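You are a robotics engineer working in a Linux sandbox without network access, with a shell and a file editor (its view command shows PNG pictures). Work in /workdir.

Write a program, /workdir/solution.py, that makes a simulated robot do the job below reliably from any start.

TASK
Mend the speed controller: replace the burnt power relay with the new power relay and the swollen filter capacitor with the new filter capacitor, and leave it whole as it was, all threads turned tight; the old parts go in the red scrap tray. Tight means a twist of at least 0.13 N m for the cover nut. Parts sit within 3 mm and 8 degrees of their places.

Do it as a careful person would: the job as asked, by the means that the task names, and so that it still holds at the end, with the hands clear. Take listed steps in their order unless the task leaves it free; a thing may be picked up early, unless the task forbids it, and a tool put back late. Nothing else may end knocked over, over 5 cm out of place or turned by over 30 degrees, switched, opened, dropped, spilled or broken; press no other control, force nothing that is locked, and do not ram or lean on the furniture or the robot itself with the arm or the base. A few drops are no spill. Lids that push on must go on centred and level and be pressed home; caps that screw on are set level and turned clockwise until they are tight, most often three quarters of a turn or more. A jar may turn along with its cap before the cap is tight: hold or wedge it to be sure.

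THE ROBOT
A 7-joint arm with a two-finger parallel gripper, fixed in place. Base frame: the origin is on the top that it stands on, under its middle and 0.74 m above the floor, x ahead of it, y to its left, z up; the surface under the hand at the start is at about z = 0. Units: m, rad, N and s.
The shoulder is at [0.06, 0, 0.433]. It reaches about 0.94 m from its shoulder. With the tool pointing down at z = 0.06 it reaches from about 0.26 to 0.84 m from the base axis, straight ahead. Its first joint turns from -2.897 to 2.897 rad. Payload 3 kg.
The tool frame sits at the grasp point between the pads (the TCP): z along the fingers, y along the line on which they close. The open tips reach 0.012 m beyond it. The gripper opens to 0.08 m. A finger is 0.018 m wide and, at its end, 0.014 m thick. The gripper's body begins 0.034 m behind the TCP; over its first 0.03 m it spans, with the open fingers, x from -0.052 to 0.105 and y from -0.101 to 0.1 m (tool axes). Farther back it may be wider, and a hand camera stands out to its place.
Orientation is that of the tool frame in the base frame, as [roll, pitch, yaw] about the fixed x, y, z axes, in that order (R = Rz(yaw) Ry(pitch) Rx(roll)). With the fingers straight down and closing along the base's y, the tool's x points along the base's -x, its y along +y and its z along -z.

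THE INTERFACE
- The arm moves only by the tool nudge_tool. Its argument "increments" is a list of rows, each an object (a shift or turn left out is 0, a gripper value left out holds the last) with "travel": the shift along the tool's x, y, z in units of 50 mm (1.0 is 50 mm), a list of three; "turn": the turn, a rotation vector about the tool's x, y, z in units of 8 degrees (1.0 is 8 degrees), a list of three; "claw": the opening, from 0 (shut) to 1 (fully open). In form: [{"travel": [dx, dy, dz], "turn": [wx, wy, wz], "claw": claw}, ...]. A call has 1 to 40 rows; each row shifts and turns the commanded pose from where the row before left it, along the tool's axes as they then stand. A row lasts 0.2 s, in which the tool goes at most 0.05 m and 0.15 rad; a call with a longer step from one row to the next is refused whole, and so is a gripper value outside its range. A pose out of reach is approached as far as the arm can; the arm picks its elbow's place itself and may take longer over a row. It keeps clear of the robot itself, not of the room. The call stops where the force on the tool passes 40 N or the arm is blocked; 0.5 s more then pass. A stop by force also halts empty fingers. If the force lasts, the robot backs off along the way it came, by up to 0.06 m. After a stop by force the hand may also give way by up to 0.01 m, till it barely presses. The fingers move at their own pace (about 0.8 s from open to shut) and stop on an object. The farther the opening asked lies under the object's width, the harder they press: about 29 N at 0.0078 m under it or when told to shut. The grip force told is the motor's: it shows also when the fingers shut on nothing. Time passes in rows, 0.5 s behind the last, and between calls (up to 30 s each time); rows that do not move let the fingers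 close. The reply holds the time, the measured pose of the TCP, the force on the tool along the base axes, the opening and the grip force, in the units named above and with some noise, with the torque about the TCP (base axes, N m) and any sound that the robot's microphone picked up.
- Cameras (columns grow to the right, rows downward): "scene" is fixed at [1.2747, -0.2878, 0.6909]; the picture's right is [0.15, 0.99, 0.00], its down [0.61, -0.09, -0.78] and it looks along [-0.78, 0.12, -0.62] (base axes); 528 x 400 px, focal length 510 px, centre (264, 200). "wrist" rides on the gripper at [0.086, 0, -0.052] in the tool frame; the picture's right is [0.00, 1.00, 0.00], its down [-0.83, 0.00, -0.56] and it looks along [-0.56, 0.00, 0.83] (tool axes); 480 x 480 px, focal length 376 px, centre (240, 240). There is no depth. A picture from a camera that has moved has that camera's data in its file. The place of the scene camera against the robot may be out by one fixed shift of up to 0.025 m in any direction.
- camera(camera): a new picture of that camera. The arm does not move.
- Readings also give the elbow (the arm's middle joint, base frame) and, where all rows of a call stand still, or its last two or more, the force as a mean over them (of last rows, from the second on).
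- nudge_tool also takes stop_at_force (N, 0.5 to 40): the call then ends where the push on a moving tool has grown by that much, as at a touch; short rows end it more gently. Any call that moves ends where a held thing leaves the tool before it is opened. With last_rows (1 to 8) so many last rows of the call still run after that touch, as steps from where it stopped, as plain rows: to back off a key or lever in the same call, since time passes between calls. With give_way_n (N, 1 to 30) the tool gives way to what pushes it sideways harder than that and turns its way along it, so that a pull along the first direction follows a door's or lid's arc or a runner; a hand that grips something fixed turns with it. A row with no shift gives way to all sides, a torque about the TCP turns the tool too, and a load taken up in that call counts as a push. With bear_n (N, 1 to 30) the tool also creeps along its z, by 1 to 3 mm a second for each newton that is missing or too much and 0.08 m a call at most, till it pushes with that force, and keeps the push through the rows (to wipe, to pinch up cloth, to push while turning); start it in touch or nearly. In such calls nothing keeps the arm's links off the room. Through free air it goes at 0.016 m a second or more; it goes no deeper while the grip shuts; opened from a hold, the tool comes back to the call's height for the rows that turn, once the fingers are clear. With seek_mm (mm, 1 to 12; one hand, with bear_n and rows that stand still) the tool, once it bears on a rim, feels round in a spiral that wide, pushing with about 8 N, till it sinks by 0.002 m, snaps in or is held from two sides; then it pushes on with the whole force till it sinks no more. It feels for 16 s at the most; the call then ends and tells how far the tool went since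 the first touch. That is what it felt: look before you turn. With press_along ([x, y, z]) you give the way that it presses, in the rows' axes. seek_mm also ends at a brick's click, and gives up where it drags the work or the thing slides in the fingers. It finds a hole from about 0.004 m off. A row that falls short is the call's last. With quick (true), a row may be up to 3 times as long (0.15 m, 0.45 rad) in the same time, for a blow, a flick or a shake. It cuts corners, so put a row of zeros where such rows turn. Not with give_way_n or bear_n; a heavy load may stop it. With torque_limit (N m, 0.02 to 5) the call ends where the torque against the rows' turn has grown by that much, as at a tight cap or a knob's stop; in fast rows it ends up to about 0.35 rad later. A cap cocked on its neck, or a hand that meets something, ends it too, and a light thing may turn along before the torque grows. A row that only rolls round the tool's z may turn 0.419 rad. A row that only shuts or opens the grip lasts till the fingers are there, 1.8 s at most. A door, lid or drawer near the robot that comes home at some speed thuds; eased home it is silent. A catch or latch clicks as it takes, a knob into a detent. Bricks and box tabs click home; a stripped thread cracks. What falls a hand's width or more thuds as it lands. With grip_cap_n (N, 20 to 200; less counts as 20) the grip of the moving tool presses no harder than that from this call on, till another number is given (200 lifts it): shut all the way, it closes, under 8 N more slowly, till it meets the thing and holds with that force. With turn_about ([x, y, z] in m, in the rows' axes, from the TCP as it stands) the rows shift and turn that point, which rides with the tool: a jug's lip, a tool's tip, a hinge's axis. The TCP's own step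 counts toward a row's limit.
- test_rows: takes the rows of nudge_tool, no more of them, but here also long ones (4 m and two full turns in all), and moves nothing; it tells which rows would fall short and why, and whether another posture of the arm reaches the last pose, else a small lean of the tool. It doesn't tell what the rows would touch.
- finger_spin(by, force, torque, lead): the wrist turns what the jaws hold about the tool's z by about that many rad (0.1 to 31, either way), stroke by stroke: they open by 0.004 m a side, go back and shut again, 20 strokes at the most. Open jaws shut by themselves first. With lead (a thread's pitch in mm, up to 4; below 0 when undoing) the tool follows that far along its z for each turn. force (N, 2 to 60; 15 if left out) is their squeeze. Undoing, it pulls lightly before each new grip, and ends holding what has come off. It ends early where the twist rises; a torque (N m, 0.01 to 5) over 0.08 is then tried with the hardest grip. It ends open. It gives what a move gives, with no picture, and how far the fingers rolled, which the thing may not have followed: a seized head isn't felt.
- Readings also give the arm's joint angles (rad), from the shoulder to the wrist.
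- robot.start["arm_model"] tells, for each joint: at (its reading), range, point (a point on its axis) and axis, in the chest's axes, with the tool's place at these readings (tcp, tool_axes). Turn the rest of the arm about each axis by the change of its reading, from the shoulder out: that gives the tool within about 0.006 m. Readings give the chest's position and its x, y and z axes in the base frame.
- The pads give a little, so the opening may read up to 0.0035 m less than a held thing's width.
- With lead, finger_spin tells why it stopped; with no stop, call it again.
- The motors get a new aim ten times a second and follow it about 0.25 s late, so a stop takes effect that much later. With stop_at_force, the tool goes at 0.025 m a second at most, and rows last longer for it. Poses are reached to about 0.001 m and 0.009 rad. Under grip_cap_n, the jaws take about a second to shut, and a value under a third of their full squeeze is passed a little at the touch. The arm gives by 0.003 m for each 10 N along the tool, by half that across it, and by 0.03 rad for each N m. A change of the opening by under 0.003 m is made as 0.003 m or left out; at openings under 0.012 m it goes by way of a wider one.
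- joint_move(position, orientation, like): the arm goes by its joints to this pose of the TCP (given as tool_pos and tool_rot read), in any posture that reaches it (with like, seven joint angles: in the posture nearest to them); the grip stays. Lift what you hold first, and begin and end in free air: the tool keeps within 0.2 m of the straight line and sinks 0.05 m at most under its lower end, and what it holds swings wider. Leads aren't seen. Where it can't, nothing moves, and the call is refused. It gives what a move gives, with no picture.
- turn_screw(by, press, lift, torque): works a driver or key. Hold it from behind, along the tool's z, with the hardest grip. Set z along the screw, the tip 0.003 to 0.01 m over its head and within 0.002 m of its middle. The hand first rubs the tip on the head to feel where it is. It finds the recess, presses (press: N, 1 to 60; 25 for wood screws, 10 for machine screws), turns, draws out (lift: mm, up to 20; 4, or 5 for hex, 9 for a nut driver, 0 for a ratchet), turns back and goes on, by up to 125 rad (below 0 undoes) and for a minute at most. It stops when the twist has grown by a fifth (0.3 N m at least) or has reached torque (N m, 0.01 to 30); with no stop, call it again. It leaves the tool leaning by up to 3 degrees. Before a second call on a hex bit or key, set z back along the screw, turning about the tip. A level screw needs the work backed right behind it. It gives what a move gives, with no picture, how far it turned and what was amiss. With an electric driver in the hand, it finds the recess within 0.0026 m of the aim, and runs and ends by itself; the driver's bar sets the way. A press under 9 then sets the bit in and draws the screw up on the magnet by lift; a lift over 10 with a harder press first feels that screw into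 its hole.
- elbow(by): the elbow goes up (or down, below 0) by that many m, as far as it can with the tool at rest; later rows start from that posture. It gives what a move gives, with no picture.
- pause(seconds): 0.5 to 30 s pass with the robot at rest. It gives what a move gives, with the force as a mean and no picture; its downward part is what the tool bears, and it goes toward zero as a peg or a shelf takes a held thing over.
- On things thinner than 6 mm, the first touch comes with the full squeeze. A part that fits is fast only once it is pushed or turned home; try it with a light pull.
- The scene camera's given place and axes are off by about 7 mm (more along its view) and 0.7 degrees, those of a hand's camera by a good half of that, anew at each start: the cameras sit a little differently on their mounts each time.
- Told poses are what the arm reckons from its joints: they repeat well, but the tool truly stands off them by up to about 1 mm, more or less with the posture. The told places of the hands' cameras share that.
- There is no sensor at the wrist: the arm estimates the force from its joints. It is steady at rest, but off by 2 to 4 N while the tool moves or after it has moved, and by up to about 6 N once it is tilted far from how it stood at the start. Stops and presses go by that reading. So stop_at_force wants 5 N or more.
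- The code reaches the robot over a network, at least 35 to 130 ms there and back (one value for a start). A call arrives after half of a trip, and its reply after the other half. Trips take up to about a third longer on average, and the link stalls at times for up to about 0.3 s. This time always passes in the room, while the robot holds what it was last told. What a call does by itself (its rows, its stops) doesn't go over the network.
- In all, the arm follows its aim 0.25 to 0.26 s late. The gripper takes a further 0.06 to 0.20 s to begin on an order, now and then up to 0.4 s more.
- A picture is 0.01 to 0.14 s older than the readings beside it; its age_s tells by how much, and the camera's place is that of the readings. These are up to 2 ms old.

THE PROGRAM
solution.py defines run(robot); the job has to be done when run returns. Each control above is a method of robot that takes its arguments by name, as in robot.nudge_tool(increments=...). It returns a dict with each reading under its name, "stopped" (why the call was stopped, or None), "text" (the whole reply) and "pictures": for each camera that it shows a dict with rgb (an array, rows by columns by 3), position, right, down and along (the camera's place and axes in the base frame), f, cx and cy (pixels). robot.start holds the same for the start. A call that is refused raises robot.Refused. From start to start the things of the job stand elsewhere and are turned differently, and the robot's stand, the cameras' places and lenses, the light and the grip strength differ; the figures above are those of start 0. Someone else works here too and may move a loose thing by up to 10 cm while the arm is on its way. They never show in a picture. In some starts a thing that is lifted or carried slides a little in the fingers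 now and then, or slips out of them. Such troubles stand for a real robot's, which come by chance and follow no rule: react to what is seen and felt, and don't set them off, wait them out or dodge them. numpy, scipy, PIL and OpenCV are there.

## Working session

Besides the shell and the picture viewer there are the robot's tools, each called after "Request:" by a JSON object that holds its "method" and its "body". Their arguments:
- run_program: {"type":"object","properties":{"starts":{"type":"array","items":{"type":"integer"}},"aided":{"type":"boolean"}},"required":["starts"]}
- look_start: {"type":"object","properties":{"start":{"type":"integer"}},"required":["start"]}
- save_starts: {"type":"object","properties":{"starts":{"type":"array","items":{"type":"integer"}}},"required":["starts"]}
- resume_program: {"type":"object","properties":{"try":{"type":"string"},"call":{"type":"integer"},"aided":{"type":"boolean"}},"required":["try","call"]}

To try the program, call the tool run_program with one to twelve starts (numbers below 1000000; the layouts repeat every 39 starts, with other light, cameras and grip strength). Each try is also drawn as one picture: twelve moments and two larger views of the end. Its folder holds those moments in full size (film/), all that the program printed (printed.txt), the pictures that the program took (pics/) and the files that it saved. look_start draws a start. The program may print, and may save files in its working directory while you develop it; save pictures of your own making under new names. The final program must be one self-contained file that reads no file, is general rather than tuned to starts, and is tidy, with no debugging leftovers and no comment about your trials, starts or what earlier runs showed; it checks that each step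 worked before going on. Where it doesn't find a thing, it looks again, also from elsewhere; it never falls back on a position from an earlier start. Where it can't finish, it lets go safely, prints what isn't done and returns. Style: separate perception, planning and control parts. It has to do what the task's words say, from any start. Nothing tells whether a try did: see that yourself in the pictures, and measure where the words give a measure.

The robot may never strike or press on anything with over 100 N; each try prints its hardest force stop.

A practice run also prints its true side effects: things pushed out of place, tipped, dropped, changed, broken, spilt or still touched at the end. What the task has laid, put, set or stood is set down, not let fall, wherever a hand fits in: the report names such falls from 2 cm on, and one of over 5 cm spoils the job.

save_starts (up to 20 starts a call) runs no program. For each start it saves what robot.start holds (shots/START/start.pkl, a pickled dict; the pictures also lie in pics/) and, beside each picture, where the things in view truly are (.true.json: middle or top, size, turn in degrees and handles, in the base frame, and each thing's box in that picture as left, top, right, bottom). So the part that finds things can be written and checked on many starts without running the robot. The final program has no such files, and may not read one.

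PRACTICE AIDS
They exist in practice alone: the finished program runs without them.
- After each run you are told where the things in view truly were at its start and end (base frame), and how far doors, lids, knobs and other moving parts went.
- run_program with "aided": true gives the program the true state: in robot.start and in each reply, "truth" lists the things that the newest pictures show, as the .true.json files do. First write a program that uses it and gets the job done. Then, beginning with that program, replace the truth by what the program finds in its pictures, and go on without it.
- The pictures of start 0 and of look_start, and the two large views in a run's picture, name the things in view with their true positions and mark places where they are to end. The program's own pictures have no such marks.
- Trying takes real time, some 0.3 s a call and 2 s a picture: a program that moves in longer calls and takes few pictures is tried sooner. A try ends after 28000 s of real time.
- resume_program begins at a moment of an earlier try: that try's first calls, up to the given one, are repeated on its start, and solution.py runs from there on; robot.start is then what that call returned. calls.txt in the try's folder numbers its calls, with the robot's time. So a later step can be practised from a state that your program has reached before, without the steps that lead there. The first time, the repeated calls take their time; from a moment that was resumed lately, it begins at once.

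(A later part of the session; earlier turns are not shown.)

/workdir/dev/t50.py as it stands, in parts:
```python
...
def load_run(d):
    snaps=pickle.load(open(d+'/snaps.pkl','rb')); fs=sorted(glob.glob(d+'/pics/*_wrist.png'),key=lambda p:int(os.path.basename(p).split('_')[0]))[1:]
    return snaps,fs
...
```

View /workdir/tmp/board_061.png

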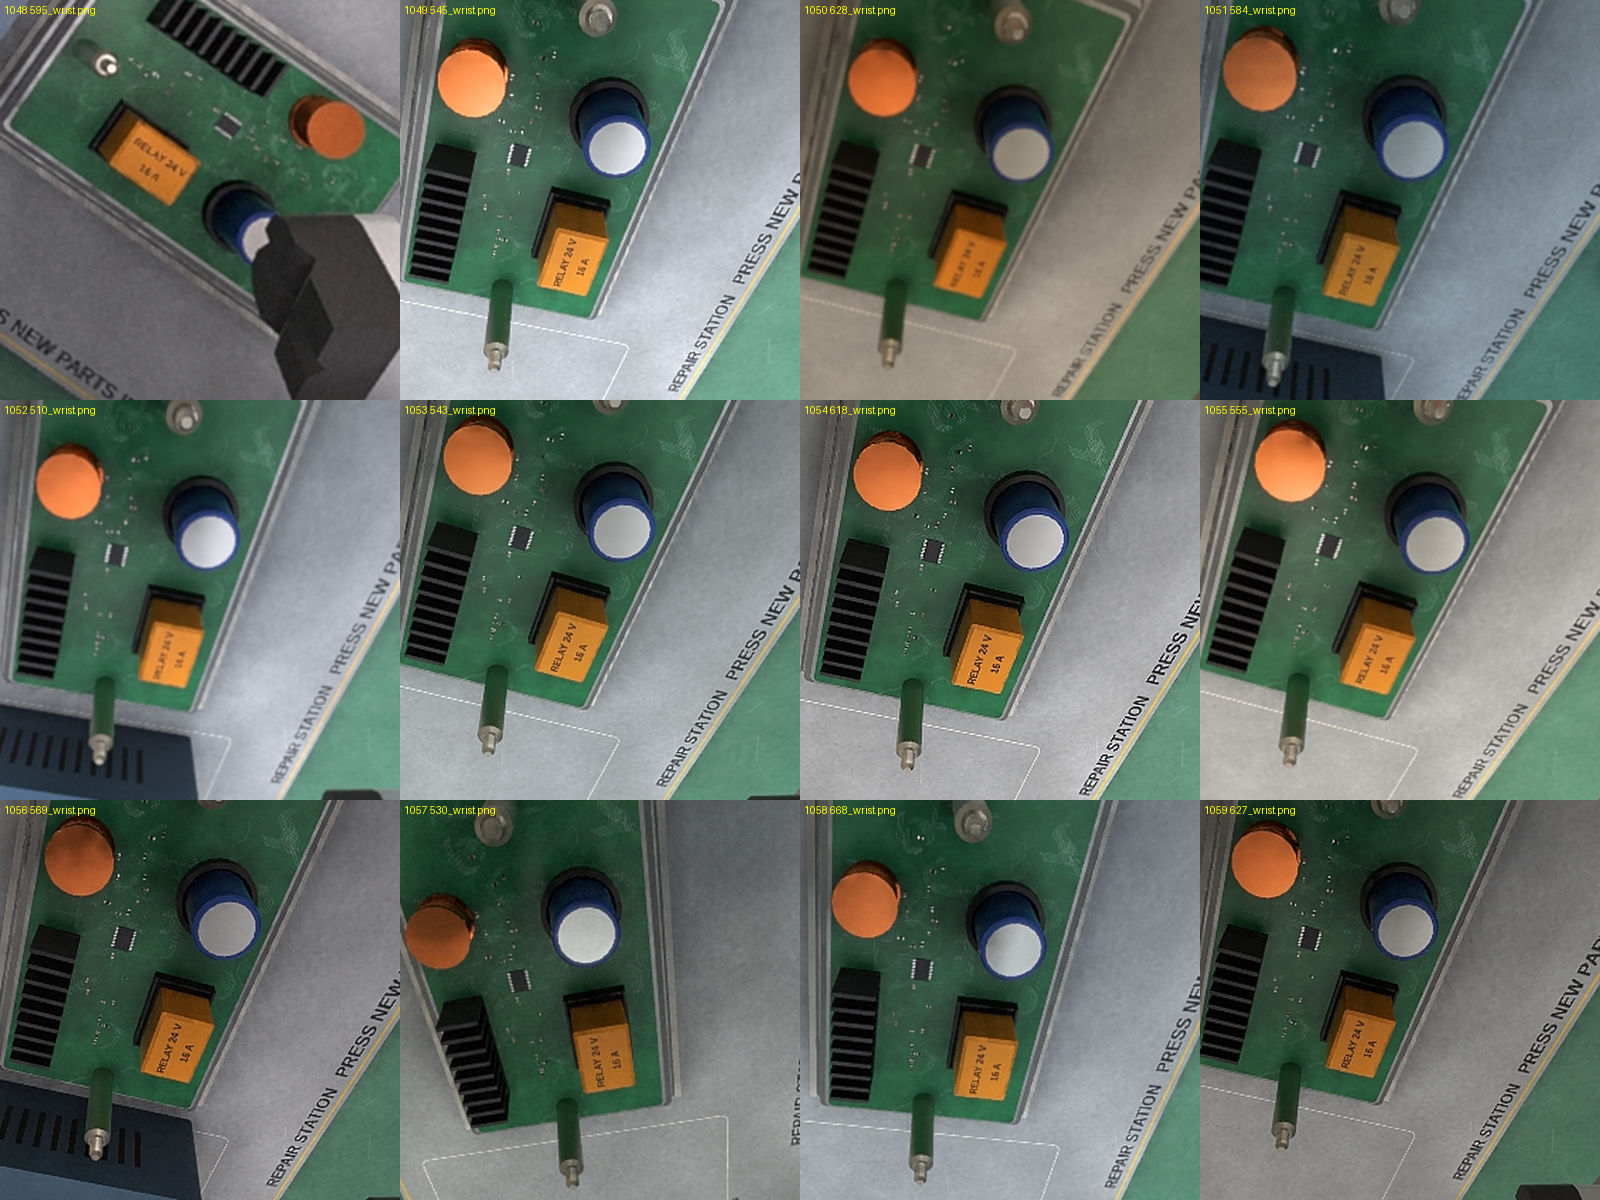

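View /workdir/tmp/ends_061.png

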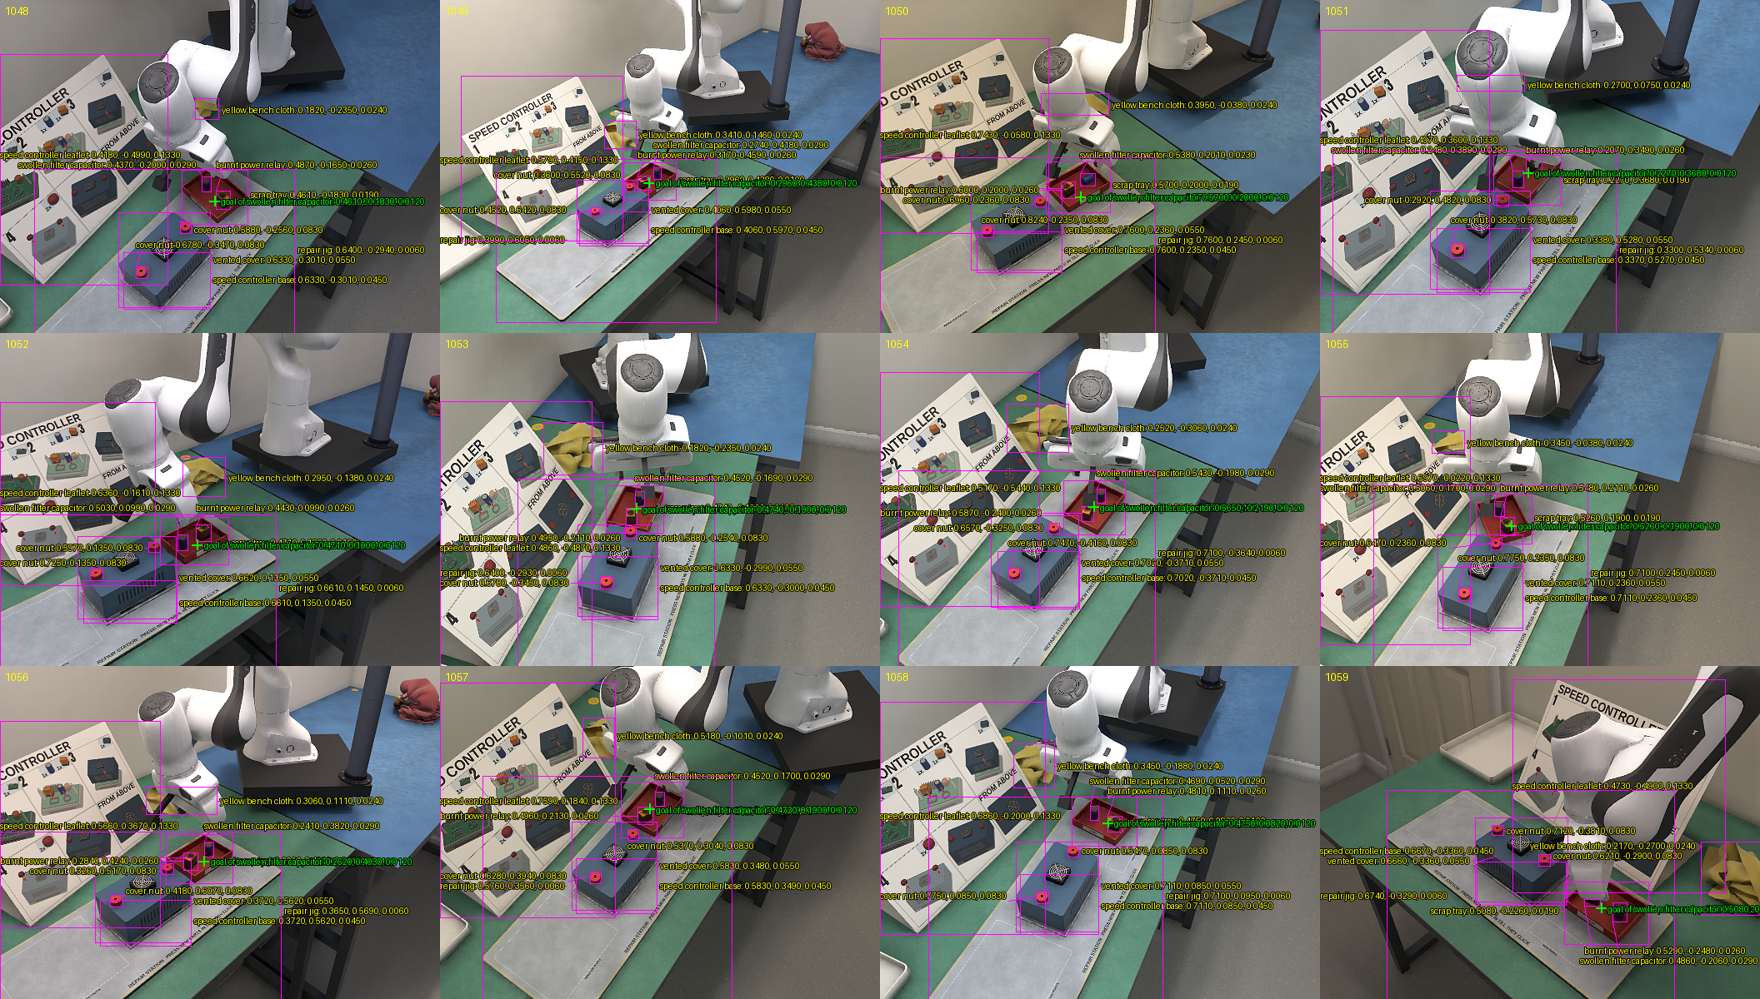

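```bash
cd /workdir && sed -n 2130,2570p solution.py
```

```text
        self.hand.move(shifted(grasp.tool(thing.pose), above))
        if self.hand.lower(grasp.tool(thing.pose)) > 0.003:
            raise Setback(f"something is in the way to the {thing.name}")
        height = STUD_TOP - 0.012 if thing.kind is COVER and not self.planner.lies_clear(thing) else 0.035
        self.hand.grip(thing, grasp)
        self.planner.failed_grips.pop()
        self.hand.rise(height, 0.03)
        self.scout.measure_load()

    def goal_for_load(self, goals_for, height):
        grasp = self.hand.grasp
        return self.planner.goal_from(self.arm.posture, self.world.held(), grasp, goals_for(grasp), height)

    def hangs_well(self, seat):
        """Measure the load once more; tell whether it can still be brought to its seat."""
        return (self.scout.measure_load() > 0.45
                and np.isfinite(self.planner.least_cost(self.world.held(), self.hand.grasp, [(seat, 0)])))

    def put_down(self, goals_for):
        """Set the held thing down at the best of its goals."""
        world, load, grasp = self.world, self.world.held(), self.hand.grasp
        goal = self.goal_for_load(goals_for, 0.035)
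        self.hand.travel(shifted(grasp.tool(goal), 0.035 * Z))
        if world.in_tray(goal) and has_gone(world.tray, [self.scout.snap()], world):
            self.scout.survey()
            raise Setback("the scrap tray is not where it was")
        self.scout.measure_load()
        floor = goal[2, 3] - load.kind.extent(goal)
        hanging = self.arm.aim @ load.in_hand
        drop = hanging[2, 3] - load.kind.extent(hanging) - floor
        if self.hand.lower(shifted(self.arm.aim, -drop * Z), beyond=0.005) > 0.008:
            world.felt.append(Block(goal, -load.kind.half - 0.015, load.kind.half + 0.015))
            raise Setback(f"something is in the way under the {load.name}")
        self.hand.release()
        load.pose = load.kind.resting(load.pose, floor)
        self.hand.rise(0.045)

    def parking(self, thing):
        """A function that gives, for a grasp, the goals at which a thing may wait."""
        if thing.kind is COVER:
            goals = self.planner.cover_goals(thing)
            return lambda grasp: goals
        spots = self.planner.spots(thing)
        return lambda grasp: self.planner.goals_on(spots, thing.kind, grasp)

    def transfer(self, thing, grasps, goals_for):
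        """Take the thing and set it down at a goal; tell whether there was a way to."""
        grasp = self.planner.choose(thing, grasps, goals_for)
        if grasp:
            self.pick(thing, grasp)
            self.put_down(goals_for)
        return grasp is not None

    def try_to_bring(self, thing, goals_for):
        """Carry the thing, the way up it is, to one of the goals; tell whether there was a way to."""
        kind, pose = thing.kind, thing.pose
        if self.transfer(thing, grasps_on(kind, pose, SMALL_TILTS), goals_for):
            return True
        awkward = grasps_on(kind, pose, ALL_TILTS, awkward=True)
        return not thing.fitted and self.transfer(thing, awkward, goals_for)

    def bring(self, thing, goals_for):
        if not self.try_to_bring(thing, goals_for):
            raise Setback(f"the hand finds no way to move the {thing.name}")

    def lay_better(self, thing, goals_for, tilts):
        """Give a thing that is not upright a quarter turn, or else move it to where the next grasp is easier."""
        kind, flat = thing.kind, thing.kind.resting(thing.pose, 0.0)
        if thing.upright:
            following = self.planner.serving(thing, grasps_on(kind, flat, tilts), goals_for)
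        elif self.transfer(thing, grasps_on(kind, thing.pose, QUARTER_TURN_TILTS, True), self.parking(thing)):
            return
        else:
            following = grasps_on(kind, flat, (-33, 50), quarter_turn=True)
        goals = self.planner.staging_goals(thing, following)
        self.bring(thing, lambda grasp: goals)

    def take_upright(self, thing, goals_for, tilts=SMALL_TILTS):
        """Take a loose thing so that it can be brought upright to a goal, standing it up first if need be."""
        for _ in range(6):
            self.scout.survey()
            views = self.scout.inspect(thing)
            if thing.upright:
                old = self.world.old_one.get(thing)
                if old and is_worn(thing, views):
                    thing.pose, old.pose = old.pose, thing.pose
                    raise Setback(f"what was taken for the {thing.name} is the {old.name}")
                if thing.kind is RELAY and lettering_side(thing, views) < 0:
                    thing.pose = thing.pose @ level((0, 0, 0), np.pi)
                grasp = self.planner.choose(thing, grasps_on(thing.kind, thing.pose, tilts), goals_for)
                if grasp:
                    return self.pick(thing, grasp)
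            self.lay_better(thing, goals_for, tilts)
        raise Setback(f"the {thing.name} could not be stood up")

    def let_go(self, anywhere):
        """After a setback: draw the hand back and set down what it holds, if need be right below."""
        self.arm.rest(2)
        self.hand.check_load()
        load = self.world.held()
        if not load:
            self.arm.claw(max(0.03, self.arm.opening + 0.006))
        self.hand.rise(np.clip(0.16 - self.arm.pose[2, 3], 0, 0.075))
        if load:
            self.scout.measure_load()
            try:
                self.put_down(self.parking(load))
            except Setback:
                if not (anywhere and self.world.held()):
                    raise
                self.hand.lower(shifted(self.arm.aim, -self.arm.aim[2, 3] * Z))
                self.hand.release()
                self.hand.rise()

    # The parts that plug in

    def plug_in(self, part, socket, place):
        """Fetch a new part and press it into its socket."""
        def seats(pose):
            yaws = np.arange(0, 360, 20) * DEG if part.kind.is_round else [0]
            return lambda grasp: [(pose @ level((0, 0, part.kind.half[2]), yaw), 0) for yaw in yaws]

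        pose = self.world.bench @ frame((*place, BOARD_TOP))
        self.take_upright(part, seats(pose))
        grasp = self.hand.grasp
        seat = self.goal_for_load(seats(pose), HOVER)
        hover = shifted(grasp.tool(seat), HOVER * Z)
        found = self.scout.measure_fixture(
            socket, pose, [self.planner.side_view(hover, seat[:3, 3], grasp.width), hover])
        if found is None:
            raise Setback(f"the socket for the {part.name} does not show")
        seat = found @ inverse(pose) @ seat
        if not self.hangs_well(seat):
            raise Setback(f"the {part.name} has slid in the fingers")
        self.hand.move(shifted(grasp.tool(seat), HOVER * Z))
        self.arm.sounds = ""
        self.find_way_in(seat, SOCKET_TOP - BOARD_TOP)
        self.hand.release()
        self.hand.rise(0.03)
        part.pose, part.fitted = seat, self.press_home(carry(seat, part.kind.half[2] * Z))
        self.hand.rise()
        if not part.fitted:
            raise Setback(f"the {part.name} did not click home")

    def press_home(self, top):
        """Press on a part's top with shut fingers, harder each time; tell whether it has clicked."""
        touch = tips_on(top, self.arm.aim[:3, :3])
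        self.hand.move(shifted(touch, 0.008 * Z), claw=0.0)
        for force in (16, 26, 34):
            self.arm.glide(shifted(touch, -0.02 * Z), 0.008, stop_at_force=force)
            self.hand.move(shifted(touch, 0.004 * Z), 0.03)
            if "snap" in self.arm.sounds:
                return True
        return False

    def find_way_in(self, seat, depth):
        """Lower the load into a seat that is so deep, trying round about if it meets the rim."""
        for offset in np.vstack([(0, 0), circle(0.0011, 6), circle(0.0021, 10)]):
            above = shifted(self.hand.grasp.tool(seat), (*offset, depth + 0.004))
            self.hand.lower(above)
            self.hand.steady(above)
            if self.hand.lower(shifted(self.arm.aim, -(depth + 0.004) * Z), beyond=0.002, force=8) < 0.0032:
                return
        raise Setback(f"the {self.world.held().name} does not go in")

    # The cover

    def refit_cover(self):
        """Fetch the cover and lower it over the studs."""
        world, cover = self.world, self.world.cover
        board = self.scout.measure_fixture(
            BOARD, world.bench @ frame((0, 0, BOARD_TOP)), self.planner.views_from_above(0.17)[::2])
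        if board is None:
            raise Setback("the board does not show")
        world.set_bench(level((*board[:2, 3], 0), yaw_of(board)))
        seat = world.bench @ frame((0, 0, COVER_SEAT))
        self.take_upright(cover, lambda grasp: [(seat, 0)])
        grasp = self.hand.grasp
        self.hand.travel(shifted(grasp.tool(seat), (STUD_TOP - 0.008) * Z))
        self.scout.measure_load()
        self.hand.move(shifted(grasp.tool(seat), (STUD_TOP - 0.008) * Z))
        self.find_way_in(seat, 0.014)
        self.scout.measure_load()
        if self.arm.pose[2, 3] - grasp.tool(seat)[2, 3] > 0.004:
            raise Setback("the cover does not go down")
        self.hand.release()
        cover.pose, cover.fitted = seat, True
        self.hand.rise()

    # The nuts

    def pull(self):
        """Pull lightly at a nut; tell whether it comes along."""
        start, before = self.arm.aim, self.arm.pose[2, 3]
        self.arm.glide(shifted(start, 0.0028 * Z), rest=1)
        free = self.arm.pose[2, 3] - before > 0.0016
        if free:
            free = self.arm.glide(shifted(start, 0.008 * Z), 0.008, stop_at_force=6)
        if not free:
            self.arm.glide(start)
        return free

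    def stroke(self, strokes, place, start, angle):
        """Open the jaws round the nut, go to the start heading, grip and turn by the angle."""
        heading = np.arctan2(-self.arm.aim[0, 1], self.arm.aim[1, 1])
        back = (start - strokes.low) - ((heading - strokes.low + 1) % (2 * np.pi) - 1)
        done = self.arm.follow(strokes.arc(self.arm.aim, place, back), claw=self.NUT_OPENING)
        self.arm.trust_readings(0.5)
        pose = strokes.pose(place, start)
        done = done and self.arm.glide(pose)
        done = done and self.arm.follow(strokes.arc(pose, place, angle), claw=0.0)
        if not done:
            raise Setback(f"the hand was stopped at the nut ({self.arm.stopped})")
        if abs(self.arm.opening - 0.021) > 0.003:
            raise Setback("the jaws missed the nut")

    def measure_nut(self, nut, strokes, headings):
        """Measure a nut on its stud, from above it at these headings."""
        self.arm.claw(self.NUT_OPENING)
        found = self.scout.measure_fixture(
            NUT, nut.pose, [shifted(strokes.pose(nut.place, heading), HOVER * Z) for heading in headings], [nut])
        if found is None:
            nut.lose()
            raise Setback(f"the {nut.name} is not on its stud")
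        nut.pose = found

    def come_to_nut(self, nut, undoing):
        """Bring the open jaws round a nut on its stud; give the strokes for it."""
        strokes = self.planner.strokes(nut, nut.place)
        headings = (strokes.high, strokes.low) if undoing else (strokes.low, strokes.high)
        self.measure_nut(nut, strokes, headings)
        pose = strokes.pose(nut.place, headings[1])
        self.hand.move(shifted(pose, HOVER * Z))
        if self.hand.lower(pose) > 0.002:
            raise Setback(f"something is in the way to the {nut.name}")
        return strokes

    def unscrew(self, nut):
        """Undo a nut and lift it off its stud."""
        strokes = self.come_to_nut(nut, undoing=True)
        for _ in range(int(self.MOST_TURNING / strokes.span) + 1):
            self.stroke(strokes, nut.place, strokes.low, strokes.span)
            in_hand = inverse(self.arm.pose) @ nut.pose
            nut.pose = shifted(nut.pose, THREAD_PITCH * strokes.span / (2 * np.pi) * Z)
            if nut.place[2] > NUT_SEAT + 0.003 and self.pull():
                self.hand.hold(nut, Grasp(in_hand, 2 * NUT.half[0], Z), in_hand)
                self.hand.rise(0.025)
                self.scout.measure_load()
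                return
        raise Setback(f"the {nut.name} does not come off")

    def start_nut(self, nut):
        """Fetch a nut, set it on a stud and turn it until the thread has caught; give the strokes."""
        tip = self.world.free_stud()
        strokes = self.planner.strokes(nut, tip[:3, 3])
        on_tip = (NUT_ON_TIP - STUD_TOP) * Z

        def seats(grasp):
            yaw = strokes.high - np.arctan2(-grasp.in_hand[1, 0], grasp.in_hand[1, 1])
            return [(level(tip[:3, 3] + on_tip, yaw), 0)]

        self.take_upright(nut, seats, [strokes.tilt / DEG])
        grasp = self.hand.grasp
        seat = self.goal_for_load(seats, HOVER)
        hover = shifted(grasp.tool(seat), HOVER * Z)
        found = self.scout.measure_fixture(STUD, tip, [strokes.arc(hover, tip[:3, 3], -strokes.span)[-1], hover])
        if found is None:
            raise Setback("a stud does not show")
        seat[:2, 3] = found[:2, 3]
        if not self.hangs_well(seat):
            raise Setback(f"the {nut.name} has slid in the fingers")
        self.hand.move(shifted(grasp.tool(seat), HOVER * Z))
        self.hand.lower(shifted(grasp.tool(seat), 0.005 * Z))
        self.hand.steady(shifted(grasp.tool(seat), 0.005 * Z))
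        if self.hand.lower(shifted(self.arm.aim, -0.005 * Z), beyond=0.003) > 0.003:
            raise Setback(f"the {nut.name} does not sit on its stud")
        self.arm.glide(shifted(self.arm.aim, (self.arm.pose[2, 3] - self.arm.aim[2, 3] - 0.001) * Z))
        self.arm.follow(strokes.arc(self.arm.aim, seat[:3, 3], -strokes.span))
        self.hand.check_load()
        nut.pose, nut.in_hand, nut.fitted = seat, None, True
        return strokes

    def creep(self, strokes, place, steps):
        """Turn clockwise in small steps; give for each the twist that the wrist's lag stands for."""
        lags = []
        for _ in range(steps):
            self.arm.follow(strokes.arc(self.arm.aim, place, -0.025))
            lags.append(turn_vector(self.arm.pose[:3, :3] @ self.arm.aim[:3, :3].T)[2])
        return np.array(lags) / self.arm.GIVE

    def resisting_twist(self, strokes, place):
        """The twist that a nut withstands. It comes in waves as the pads slip over the nut's ribs."""
        self.stroke(strokes, place, strokes.high, -0.25)
        loaded = np.convolve(self.creep(strokes, place, 24), np.ones(6) / 6, "valid").max()
        self.arm.follow(strokes.arc(self.arm.aim, place, 0.6), claw=self.NUT_OPENING)
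        self.arm.follow(strokes.arc(self.arm.aim, place, -0.15))
        return loaded - self.creep(strokes, place, 12).mean()

    def tighten(self, nut, strokes):
        """Turn a nut until the fingers slip on it; make sure of the twist and that it is down on the cover."""
        for turned in np.arange(strokes.span, self.MOST_TURNING, strokes.span):
            self.stroke(strokes, nut.place, strokes.high, -strokes.span)
            drop = min(THREAD_PITCH * strokes.span / (2 * np.pi), max(0.0, nut.place[2] - NUT_SEAT))
            nut.pose = shifted(nut.pose, -drop * Z)
            tight = turned >= self.THREAD_TURNING and self.resisting_twist(strokes, nut.place) > self.TIGHT_TWIST
            if tight:
                break
        self.hand.rise()
        self.measure_nut(nut, strokes, (strokes.high, strokes.low))
        if nut.place[2] > NUT_SEAT + 0.003:
            self.unscrew(nut)
            raise Setback(f"the {nut.name} has not gone down its thread")
        if not tight:
            raise Setback(f"the {nut.name} does not come tight")


# ------------------------------------------------------------------------------------------------
# The job
# ------------------------------------------------------------------------------------------------

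class Repair:
    """The steps of the job. Each may be begun anew from whatever state a setback has left."""

    TRIES = 10

    def __init__(self, robot):
        self.world = World()
        planner = TaskPlanner(Kinematics(robot.start), self.world)
        self.hand = Hand(Arm(robot), planner, self.world)
        self.scout = Scout(self.hand, robot.start)
        self.mechanic = Mechanic(self.hand, self.scout)

    def steps(self):
        world = self.world
        first, second = world.nuts
        return [("find the controller", self.scout.find_bench),
                ("take off the first nut", lambda: self.take_off_nut(first)),
                ("take off the second nut", lambda: self.take_off_nut(second)),
                ("take off the cover", self.set_cover_aside),
                ("scrap the burnt relay", lambda: self.scrap(world.old_relay)),
                ("fit the new relay", lambda: self.fit(world.new_relay, RELAY_SOCKET, RELAY_PLACE)),
                ("scrap the swollen capacitor", lambda: self.scrap(world.old_capacitor)),
                ("fit the new capacitor", lambda: self.fit(world.new_capacitor, CAPACITOR_SOCKET, CAPACITOR_PLACE)),
                ("put the cover back", self.close),
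                ("tighten the first nut", lambda: self.fasten(first)),
                ("tighten the second nut", lambda: self.fasten(second)),
                ("check the bench", self.check)]

    def take_off_nut(self, nut):
        if nut.fitted:
            self.mechanic.unscrew(nut)
            self.mechanic.put_down(self.mechanic.parking(nut))
        else:
            self.scout.inspect(nut)
            if self.world.on_controller(nut) or self.world.in_tray(nut.pose):
                self.mechanic.bring(nut, self.mechanic.parking(nut))

    def set_cover_aside(self):
        """See to it that the cover lies apart from the controller and all other things; make room if need be."""
        cover, planner = self.world.cover, self.hand.planner
        self.scout.survey()
        self.scout.require(cover)
        if planner.cover_must_move():
            if not cover.fitted:
                self.scout.inspect(cover)
            blocker = planner.cover_plan()[1]
            if blocker:
                self.scout.inspect(blocker)
                self.mechanic.try_to_bring(blocker, self.mechanic.parking(blocker))
            self.mechanic.bring(cover, self.mechanic.parking(cover))

    def scrap(self, part):
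        """Lay an old part in the tray; one that has fallen into it is taken up and set down anew."""
        planner = self.hand.planner
        self.scout.survey()
        self.scout.require(self.world.tray)
        if not part.fitted:
            self.scout.inspect(part)
        spots = planner.tray_spots(part)

        def goals_for(grasp):
            return planner.goals_on(spots, part.kind, grasp)

        if not self.world.in_tray(part.pose):
            self.mechanic.bring(part, goals_for)
        elif part.has_fallen:
            self.mechanic.try_to_bring(part, goals_for)

    def fit(self, part, socket, place):
        if not part.fitted:
            self.mechanic.plug_in(part, socket, place)

    def close(self):
        if not self.world.cover.fitted:
            self.set_cover_aside()
            self.mechanic.refit_cover()

    def fasten(self, nut):
        if nut.fitted:
            strokes = self.mechanic.come_to_nut(nut, undoing=False)
        else:
            strokes = self.mechanic.start_nut(nut)
        self.mechanic.tighten(nut, strokes)

    def check(self):
        for part in (self.world.old_relay, self.world.old_capacitor):
            self.scrap(part)

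    def attempt(self, name, step):
        """Try a step until it works, a limited number of times; tell whether it did.

        An unforeseen error counts as a setback, so that the hand still lets go safely.
        """
        for tries in range(self.TRIES):
            try:
                if tries:
                    self.mechanic.let_go(anywhere=tries > 1)
                step()
                return True
            except Exception as setback:
                print(f"{name}: {setback}")
        return False

    def carry_out(self):
        """Do all steps; give the names of those that are not done."""
        steps = self.steps()
        while steps and self.attempt(*steps[0]):
            steps.pop(0)
        if steps:
            self.attempt("let go", lambda: self.mechanic.let_go(anywhere=True))
        return [name for name, _ in steps]


def run(robot):
    repair = Repair(robot)
    left = repair.carry_out()
    print("Not done: " + "; ".join(left) if left else "The controller is mended.")
```

```bash
cd /workdir && head -5 runs/061_start1059/calls.txt | cut -c1-300; for s in 1049 1054 1058 1059; do echo == $s; cat runs/061_start$s/printed.txt; done; grep -n -i -E 'snap|thud|click|crack' runs/061_start1059/calls.txt | cut -c1-200 | head -20
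```

```text
1 0.8 s nudge_tool
2 0.8 s camera
3 3.8 s joint_move
4 4.6 s nudge_tool
5 4.6 s camera
== 1049
fit the new capacitor: something is in the way under the new capacitor
tighten the second nut: the jaws missed the second nut
The controller is mended.
== 1054
fit the new capacitor: the new capacitor slipped out of the fingers
tighten the second nut: the second nut slipped out of the fingers
The controller is mended.
== 1058
fit the new capacitor: the new capacitor is not where it was
put the cover back: there is no free way for the arm
put the cover back: there is no free way for the arm
The controller is mended.
== 1059
fit the new relay: the new relay is not where it was
fit the new relay: the new relay did not click home
The controller is mended.
```

```bash
cd /workdir && sed -n 1066,1400p solution.py
```

```text
class Kinematics:
    """The arm's joints, for many postures at once."""

    LIMIT_MARGIN = 0.08
    STRAIGHTEST_ELBOW, STRETCHED_ELBOW = 0.5, 0.72

    def __init__(self, start):
        model = start["arm_model"]
        chest = frame(start["chest position"], np.array(start["chest axes"]).T)
        self.rest = np.array(model["at"])
        self.low, self.high = np.array(model["range"]).T + np.array([[1], [-1]]) * self.LIMIT_MARGIN
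        self.low[3] = self.STRAIGHTEST_ELBOW
        self.points = carry(chest, model["point"])
        self.axes = unit(np.array(model["axis"]) @ chest[:3, :3].T)
        self.tool = chest @ frame(model["tcp"], turn(turn_vector(np.array(model["tool_axes"]).T)))
        self.cross = np.array([np.cross(np.eye(3), axis) for axis in self.axes])

    def forward(self, postures):
        """The tool poses, and a point on each joint's axis and its direction."""
        count = len(postures)
        change = (postures - self.rest)[:, :, None, None]
        turns = np.eye(3) + np.sin(change) * self.cross + (1 - np.cos(change)) * (self.cross @ self.cross)
        rotation, offset = np.tile(np.eye(3), (count, 1, 1)), np.zeros((count, 3))
        points, axes = np.zeros((2, count, 7, 3))
        for joint in range(7):
            points[:, joint] = rotation @ self.points[joint] + offset
            axes[:, joint] = rotation @ self.axes[joint]
            rotation = rotation @ turns[:, joint]
            offset = points[:, joint] - rotation @ self.points[joint]
        poses = np.tile(np.eye(4), (count, 1, 1))
        poses[:, :3, :3] = rotation @ self.tool[:3, :3]
        poses[:, :3, 3] = rotation @ self.tool[:3, 3] + offset
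        return poses, points, axes

    def solve(self, poses, seed=None):
        """Postures with the elbow up for these tool poses, and whether each one gets there."""
        poses = np.asarray(poses)
        postures = self._guess(poses) if seed is None else np.broadcast_to(seed, (len(poses), 7))
        for sweep in range(36):
            postures = np.clip(postures, self.low, self.high)
            reached, points, axes = self.forward(postures)
            twist = Rotation.from_matrix(poses[:, :3, :3] @ reached[:, :3, :3].transpose(0, 2, 1))
            error = np.hstack([poses[:, :3, 3] - reached[:, :3, 3], 0.3 * twist.as_rotvec()])
            lever = np.cross(axes, reached[:, None, :3, 3] - points)
            transposed = np.concatenate([lever, 0.3 * axes], axis=2)
            jacobian = transposed.transpose(0, 2, 1)
            wish = np.maximum(0, self.low + 0.25 - postures) - np.maximum(0, postures - self.high + 0.25)
            wish[:, 3] = 0
            wish[:, 2] -= 0.4 * postures[:, 2]
            wish *= sweep < 26
            left = error[:, :, None] - jacobian @ wish[:, :, None]
            step = wish + (transposed @ np.linalg.solve(jacobian @ transposed + 1e-4 * np.eye(6), left))[..., 0]
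            postures = postures + step / np.maximum(1, np.abs(step).max(axis=1, keepdims=True) / 0.4)
        postures = np.clip(postures, self.low, self.high)
        return postures, (np.linalg.norm(error, axis=1) < 4e-4) & (np.abs(postures[:, 2]) < 0.8)

    def _guess(self, poses):
        bearing = np.arctan2(poses[:, 1, 3], poses[:, 0, 3] - self.points[0, 0])
        heading = np.arctan2(-poses[:, 0, 1], poses[:, 1, 1])
        middle = (self.low[6] + self.high[6]) / 2
        postures = np.tile([0, 0.7, 0, 1.8, 0, 0.7, 0], (len(poses), 1))
        postures[:, 0] = bearing
        postures[:, 6] = (bearing - heading - middle + np.pi) % (2 * np.pi) - np.pi + middle
        return postures

    def strain(self, postures):
        """How awkward the postures are: 0 well inside all limits, about 1 at one or with the wrist straight."""
        bend = postures[:, 3] - self.STRETCHED_ELBOW
        room = np.c_[np.minimum(postures - self.low, self.high - postures), np.abs(postures[:, 5]), bend]
        return (np.maximum(0, 1 - room / 0.35) ** 2).sum(axis=1) + 0.3 * np.abs(postures[:, 2]) - 50 * bend.clip(max=0)


def skin(near, far, spacing):
    """Points on the walls and ends of a prism between two four-cornered faces."""
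    near, far = np.array(near, float), np.array(far, float)
    counts = [2 + int(np.linalg.norm(edge) / spacing) for edge in
              (near[1] - near[0], near[3] - near[0], far[0] - near[0])]
    a, b, c = (part.reshape(-1, 1) for part in np.meshgrid(*(np.linspace(0, 1, n) for n in counts)))
    ends = [(1 - b) * ((1 - a) * face[0] + a * face[1]) + b * ((1 - a) * face[3] + a * face[2])
            for face in (near, far)]
    return ((1 - c) * ends[0] + c * ends[1])[((a % 1 == 0) | (b % 1 == 0) | (c % 1 == 0))[:, 0]]


def slab(z, x_range, y_range):
    (x0, x1), (y0, y1) = x_range, y_range
    return [(x0, y0, z), (x1, y0, z), (x1, y1, z), (x0, y1, z)]


def hull(kind):
    """Points on the box round a thing, in its own axes."""
    x, y, z = kind.half
    return skin(slab(-z, (-x, x), (-y, y)), slab(z, (-x, x), (-y, y)), 0.01)


CAMERA_CORNERS = [(0.094, -0.049), (0.106, -0.067), (0.087, -0.081), (0.074, -0.062)]
HAND_BODY = np.vstack([
    skin(slab(-0.034, (-0.02, 0.02), (-0.1, 0.1)), slab(-0.06, (-0.025, 0.025), (-0.101, 0.101)), 0.009),
    skin(slab(-0.075, (-0.028, 0.028), (-0.1, 0.1)), slab(-0.105, (-0.032, 0.032), (-0.1, 0.1)), 0.02),
    skin(slab(-0.044, (-0.052, -0.029), (-0.016, 0.016)), slab(-0.08, (-0.052, -0.029), (-0.016, 0.016)), 0.01),
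    skin([(x, -0.013, z) for x, z in CAMERA_CORNERS], [(x, 0.013, z) for x, z in CAMERA_CORNERS], 0.009),
    skin(slab(-0.07, (0.07, 0.08), (-0.008, 0.008)), slab(-0.095, (0.03, 0.04), (-0.008, 0.008)), 0.012),
    skin(slab(-0.12, (-0.04, 0.04), (-0.09, 0.04)), slab(-0.17, (-0.04, 0.04), (-0.09, 0.04)), 0.025),
])


def finger_points(opening):
    """Points on both fingers in the tool frame."""
    inner = opening / 2
    finger = skin(slab(0.012, (-0.009, 0.009), (inner, inner + 0.014)),
                  slab(-0.034, (-0.011, 0.011), (inner, inner + 0.026)), 0.008)
    return np.vstack([finger, finger * [1, -1, 1]])


def nearest(points, blocks, sight=0.03):
    """For each set of points, the least distance to any block, up to the range of sight."""
    least = np.full(points.shape[:-1], sight)
    for block in blocks:
        low = points[..., 2] < block.top + sight
        least[low] = np.minimum(least[low], block.distance(points[low]))
    return least.min(axis=-1)


def carry_each(poses, points):
    return points @ poses[:, :3, :3].transpose(0, 2, 1) + poses[:, None, :3, 3]


class Planner:
    """Chooses poses of the hand that the arm reaches and that keep clear of all things."""

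    def __init__(self, kinematics, world):
        self.kinematics, self.world = kinematics, world

    def arm_room(self, postures, blocks):
        """The clearance of the wrist and the forearm, taken as a chain of balls."""
        poses, joints, axes = self.kinematics.forward(postures)
        flange = poses[:, :3, 3] - 0.21 * poses[:, :3, 2]
        balls = [(flange, 0.065), (flange - 0.045 * poses[:, :3, 2], 0.055), (joints[:, 4], 0.075)]
        balls += [(joints[:, 4] + side * axes[:, 5], 0.064) for side in (-0.04, 0.06)]
        balls += [(joints[:, 4] + share * (joints[:, 3] - joints[:, 4]), 0.11) for share in (0.2, 0.45)]
        return np.min([nearest(middle[:, None], blocks, radius + 0.03) - radius for middle, radius in balls], axis=0)

    def room(self, poses, postures, opening, but=()):
        """The clearance of the hand and the arm in each pose.

        The finger tips may come close to the ground; they only have to stay above it.
        """
        ground, blocks = self.world.ground(), self.world.obstacles(but)
        fingers = carry_each(poses, finger_points(opening))
        return np.min([nearest(carry_each(poses, HAND_BODY), ground + blocks),
                       nearest(fingers, blocks) + 0.002,
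                       np.where(nearest(fingers, ground) > 0.001, 0.03, -1),
                       self.arm_room(postures, ground + blocks)], axis=0)

    def rate(self, poses, opening, but=(), least=0.004, hover=0.0):
        """A cost for each pose, endless where the hand cannot be, and the postures."""
        poses = np.asarray(poses)
        postures, good = self.kinematics.solve(poses)
        if hover and good.any():
            above = poses[good]
            above[:, 2, 3] += hover
            good[good] = self.kinematics.solve(above, postures[good])[1]
        cost = np.full(len(poses), np.inf)
        if good.any():
            room = self.room(poses[good], postures[good], opening, but)
            tight = np.maximum(0, 1 - (room - least) / 0.016) ** 2
            cost[good] = np.where(room >= least, 2 * tight + self.kinematics.strain(postures[good]), np.inf)
        return cost, postures

    def viewpoint(self, target, distance, posture, mount, tilts, unlike=(), along=(0, 0, -1)):
        """A pose of the hand from which its camera sees the target well, or None.

        The target shows a little above the middle of the picture. Directions of view near
        `along` are preferred, and those near the ones in `unlike` are avoided.
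        """
        sight = unit(mount[:3, 2] - 0.1 * mount[:3, 1])
        poses, costs = [], []
        for heading, tilt, reach in itertools.product(np.arange(0, 360, 20), tilts, (1, 1.25, 1.6)):
            axes = hand_axes(heading * DEG, tilt * DEG)
            way = axes @ sight
            poses.append(frame(target - reach * distance * way - axes @ mount[:3, 3], axes))
            alike = sum(max(0, 1 - np.arccos(min(1, way @ other)) / (40 * DEG)) for other in unlike)
            costs.append(3 * (reach - 1) + 8 * alike + 3 * (1 - way @ along))
        poses = np.array(poses)
        cost, postures = self.rate(poses, 0.08, least=0.02)
        cost += costs + 0.4 * np.abs(postures - posture).max(axis=1)
        around = target + 0.012 * np.array([X, -X, Y, -Y])
        blocks = [block for block in self.world.obstacles() if block.distance(target) > 0.012]
        for index in np.nonzero(np.isfinite(cost))[0]:
            eye = carry(poses[index], mount[:3, 3])
            cost[index] += 5 * np.any([block.hides(eye, around) for block in blocks], axis=0).mean()
        return next((poses[index] for index in np.argsort(cost)[:8]
                     if np.isfinite(cost[index]) and self.route(posture, poses[index], 0.08)), None)

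    def views_from_above(self, height, x=0.0):
        """Upright poses over the controller that differ by quarter turns of the last joint alone."""
        place = carry(self.world.bench, (x, 0, height))
        bearing = np.arctan2(place[1], place[0] - self.kinematics.points[1, 0])
        poses = [frame(place, hand_axes(bearing - roll)) for roll in (-3.1, -1.55, 0, 1.55)]
        return [pose for pose, cost in zip(poses, self.rate(poses, 0.08)[0]) if np.isfinite(cost)]

    def sweep(self, start, end):
        """The postures through which the joints run from start to end."""
        return np.linspace(start, end, 6 + int(np.abs(end - start).max() / 0.05))

    def sweep_room(self, start, end, opening):
        """The clearance of the hand and its load all along a run of the joints; a deep dip counts as a tight spot."""
        postures = self.sweep(start, end)
        poses = self.kinematics.forward(postures)[0]
        dip = poses[[0, -1], 2, 3].min() - poses[:, 2, 3]
        room = np.minimum(self.room(poses, postures, opening), np.maximum(0.004, 0.052 - dip))
        load = self.world.held()
        if load:
            points = carry(load.in_hand, hull(load.kind))
            room = np.minimum(room, nearest(carry_each(poses, points), self.world.ground() + self.world.obstacles()))
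        return room

    def hazard(self, thing, places):
        """How much harm the thing might do or come to if it fell at these places: 0 on free ground, 1 for much.

        It could go over the table's edge, the cover could scatter small parts, and a nut could lodge in the tray.
        """
        world = self.world
        verges = places[:, None] + np.c_[np.vstack([circle(0.045, 12), circle(0.085, 12)]), np.zeros(24)]
        brink = (world.ground_height(verges) == 0) & (world.chart.read(world.bare_table, verges) < 0.5)
        hazard = 4 * brink.mean(axis=1)
        for other in world.loose():
            if other is not thing and other.pose is not None:
                scatters = thing.kind is COVER and not world.in_tray(other.pose)
                harm = 2.5 if scatters else 1.0 if thing.kind is NUT and other.kind is TRAY else 0.2
                distance = nearest((places * [1, 1, 0] + other.place[2] * Z)[:, None], other.blocks(), 0.12)
                hazard += harm * ramp(distance - thing.kind.half[:2].mean(), 0.03, -0.005)
        return hazard

    def peril(self, postures):
        """The load's hazard, summed along the way through these postures. Length, height and halts add to it."""
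        load = self.world.held()
        run = np.vstack([self.sweep(start, end) for start, end in zip(postures, postures[1:])])
        places = (self.kinematics.forward(run)[0] @ load.in_hand)[:, :3, 3]
        lengths = np.linalg.norm(np.diff(places, axis=0), axis=1)
        return (lengths * places[1:, 2] / 0.08) @ (0.1 + self.hazard(load, places[1:])) + 0.004 * len(postures)

    def chains(self, start, end):
        """Ways between two stations, each a pose and a posture: straight, then by ever higher ones."""
        yield [start, end]
        lower = min(start[0][2, 3], end[0][2, 3])
        halfway = (start[1] + end[1]) / 2
        middle = self.kinematics.forward(halfway[None])[0][0]
        upright = frame(middle[:3, 3], least_turn(middle[:3, 2], -Z) @ middle[:3, :3])
        raised = [[], [], []]
        for height in lower + np.array([0.025, 0.05, 0.075, 0.1, 0.14, 0.19, 0.25, 0.32]):
            poses = [shifted(pose, (height - pose[2, 3]) * Z) for pose in (start[0], upright, end[0])]
            postures, good = self.kinematics.solve(poses, [start[1], halfway, end[1]])
            good &= height > np.array([start[0][2, 3], 0, end[0][2, 3]]) + 0.005
            raised = [[(poses[index], postures[index])] if good[index] else raised[index] for index in range(3)]
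            yield [start, *raised[0], *raised[2], end]
            if height > lower + 0.06:
                yield [start, *raised[0], *raised[1], *raised[2], end]

    def detours(self, start, end):
        """Ways between two stations by a third one that lies to either side of the straight line."""
        way, halfway = (end[0] - start[0])[:3, 3], (start[1] + end[1]) / 2
        if np.linalg.norm(way[:2]) < 0.1:
            return []
        middle = frame(start[0][:3, 3] + way / 2, self.kinematics.forward(halfway[None])[0][0, :3, :3])
        poses = [shifted(middle, aside * unit(np.cross(way, Z)) + lift * Z)
                 for aside in np.arange(-3, 4) * 0.035 for lift in (0, 0.02, 0.04)]
        postures, good = self.kinematics.solve(poses, halfway)
        return [[start, (poses[index], postures[index]), end] for index in np.nonzero(good)[0]]

    def route(self, posture, goal, opening):
        """The stations by which the joints take the hand to the goal, or None if there is no free way.

        The way is a low one, and with a load the least perilous.
        """
        (arrival,), (good,) = self.kinematics.solve([goal])
        if not good:
            return None
        start, end = (self.kinematics.forward(posture[None])[0][0], posture), (goal, arrival)
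        chains = self.chains(start, end)
        if self.world.held():
            chains = sorted([*chains, *self.detours(start, end)],
                            key=lambda chain: self.peril([station[1] for station in chain]))
        best, chosen = -np.inf, None
        for chain in chains:
            rooms = [self.sweep_room(a[1], b[1], opening) for a, b in zip(chain, chain[1:])]
            wanted = np.full(len(rooms), 0.012)
            wanted[0] = min(wanted[0], rooms[0][0] - 0.002)
            wanted[-1] = min(wanted[-1], rooms[-1][-1] - 0.002)
            least = np.array([room.min() for room in rooms])
            if (least >= wanted).all():
                return chain[1:]
            if (least >= np.minimum(wanted, 0.003)).all() and (least - wanted).min() > best:
                best, chosen = (least - wanted).min(), chain[1:]
        return chosen


PAD = 0.0065  # how far beyond the TCP the used part of the pads has its middle
HOVER = 0.06
GRIP_PLAYS, RELEASE_PLAY = (0.016, 0.01), 0.008
SMALL_TILTS, ALL_TILTS = (0, -8, 8, -16, -24), (0, -6, 6, -12, 12, -18, 18, -24, 24, -32, 32, 40, 48)
QUARTER_TURN_TILTS = (-36, -30, -24, 44, 50, 56)


def tip_drop(axes, up=Z):
    """How far the finger tips reach below the middle of the pads."""
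    return (0.012 - PAD) * abs(up @ axes[:, 2]) + 0.009 * abs(up @ axes[:, 0])


def hand_on(point, axes):
    """The tool pose with the middle of the pads at that point."""
    return frame(point - PAD * axes[:, 2], axes)


def tips_on(point, axes):
    """The tool pose with the lowest edge of the shut finger tips at that point."""
    return frame(point - axes @ (np.clip(-0.2 * axes[2, 0], -0.007, 0.007), 0, 0.012), axes)


def closing_ways(kind, pose, awkward):
    """The directions near the level along which the jaws can close on a thing, with its width.

    The cover is taken by its fan, as a rule across.
    """
    axes = pose[:3, :3].T
    if kind is COVER:
        ways = [(axis, 2 * FAN_HALF) for axis in (axes[:2] if awkward else axes[1:2])]
    elif not kind.is_round:
        ways = list(zip(axes, 2 * kind.half))
    elif abs(pose[2, 2]) > 0.7:
        ways = [(turn(step * 20 * DEG * axes[2]) @ axes[0], 2 * kind.half[0]) for step in range(9)]
    else:
        ways = [(unit(np.cross(axes[2], Z)), 2 * kind.half[0]), (axes[2], 2 * kind.half[2])]
    return [(sign * way, width) for way, width in ways for sign in (1, -1) if abs(way[2]) < 0.72]
```

```bash
cd /workdir && ls runs/061_start1059/pics | grep png | sort -n | tr '\n' ' ' | sed 's/_wrist.png//g'; echo; ls runs/061_start1049/pics | grep png | sort -n | tr '\n' ' ' | sed 's/_wrist.png//g'; echo; ls dev; sed -n 1,40p dev/t54.py
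```

```text
000_scene.png 000 002_scene.png 005 009 012 016 019 023 026 030 035 039 099 104 114 118 173 177 186 189 192 197 204 209 217 220 224 228 235 240 242 250 253 257 260 263 266 272 279 284 293 296 299 302 305 309 313 320 326 334 337 340 343 346 350 354 361 364 367 371 374 377 381 388 393 396 398 428 431 434 437 440 444 448 455 458 461 463 487 490 493 497 505 509 511 519 522 525 528 531 535 539 546 550 558 561 565 568 571 574 578 585 588 591 593 615 618 621 624 627 631 634 637 640 643 646 650 657 661 673 679 682 685 688 691 694 698 706 709 712 714 802 806 810 813 816 819 822 825 829 836 840 843 845 934 937 941 944 947 950 953 956 959 962 965 968 971 974 
000_scene.png 000 002_scene.png 005 009 012 016 019 023 026 030 035 039 101 106 115 119 175 180 188 192 195 199 207 211 220 223 226 230 238 242 244 253 256 259 262 265 268 273 280 284 293 296 299 302 305 309 313 320 326 334 337 340 343 346 350 354 361 364 367 369 397 400 403 407 414 418 420 429 432 435 438 441 444 449 456 461 467 471 480 483 486 489 492 495 499 507 510 513 515 533 536 539 542 545 548 551 554 557 560 563 568 575 579 587 593 596 599 603 606 609 613 620 623 626 628 720 723 728 731 734 737 740 743 747 758 761 764 768 771 774 778 785 789 792 794 886 889 893 896 899 902 905 908 911 914 917 920 923 926 
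__pycache__
boardsheet.py
collect.py
data.py
drawsim.py
e.py
e1.py
e10.py
e11.py
e12.py
e13.py
e14.py
e15.py
e2.py
e3.py
e4.py
e5.py
e6.py
e7.py
e8.py
e9.py
ed.py
endsheet.py
exp1.py
farsim.py
farsim2.py
hand.py
ins.py
ins2.py
ins3.py
lg.sh
lib.py
list.py
mk.sh
mont.py
movesim.py
nutyaw.py
overview.py
plansim.py
reach.py
rect.py
sb.sh
slides.py
sol.py
sol_old.py
sol_prev.py
t1.py
t10.py
t11.py
t12.py
t13.py
t14.py
t15.py
t16.py
t17.py
t18.py
t19.py
t2.py
t20.py
t21.py
t3.py
t30.py
t31.py
t32.py
t33.py
t34.py
t35.py
t36.py
t4.py
t40.py
t41.py
t42.py
t43.py
t44.py
t45.py
t46.py
t47.py
t5.py
t50.py
t51.py
t52.py
t53.py
t54.py
t55.py
t6.py
t60.py
t61.py
t62.py
t63.py
t64.py
t65.py
t66.py
t67.py
t68.py
t7.py
t8.py
t9.py
trace.py
from t52 import *
def state(run,start,call):
    d=f'runs/{run:03d}_start{start}'; snaps,fs=load_run(d); s=[s for s in snaps if s['call']<=call][-1]; w=world_of(s)
    st=pickle.load(open(sorted(glob.glob(d+'/state*.pkl'),key=lambda f:int(f.split('state')[-1][:-4]))[-1],'rb'))
    w.chart=bench_chart(w.bench,0.003); w.bare_table=st['w']['bare_table']; pl=TaskPlanner(Kinematics(st['start']),w)
    return w,pl,s,st
if __name__=='__main__':
    w,pl,s,st=state(42,128,881); nut=w.nuts[1]; print(nut.pose, s['q'])
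    w,pl,s,st=state(42,128,893); nut=w.nuts[1]; print(nut.pose)
    for name,G in (('small',grasps_on(NUT,nut.pose,SMALL_TILTS)),('awk',grasps_on(NUT,nut.pose,ALL_TILTS,awkward=True))):
        tools=np.array([g.tool(nut.pose) for g in G]); q,good=pl.kinematics.solve(tools)
        ground,blocks=w.ground(),w.obstacles([nut]); fingers=carry_each(tools,finger_points(0.032))
        parts=[nearest(carry_each(tools,HAND_BODY),ground+blocks)>0.003,nearest(fingers,blocks)>0.001,nearest(fingers,ground)>0.001,pl.arm_room(q,ground+blocks)>0.003]
        print(name,len(G),good.sum(),[p.sum() for p in parts],(good&np.all(parts,0)).sum(),len(pl.rank(nut,G)))
    w,pl,s,st=state(42,128,855); nut=w.nuts[1]; print(s['q'],s['tool'],pl.room(s['tool'][None],s['q'][None],0.08))
    w,pl,s,st=state(42,128,852); nut=w.nuts[1]; print(s['q'],s['tool'],pl.room(s['tool'][None],s['q'][None],0.08))
```

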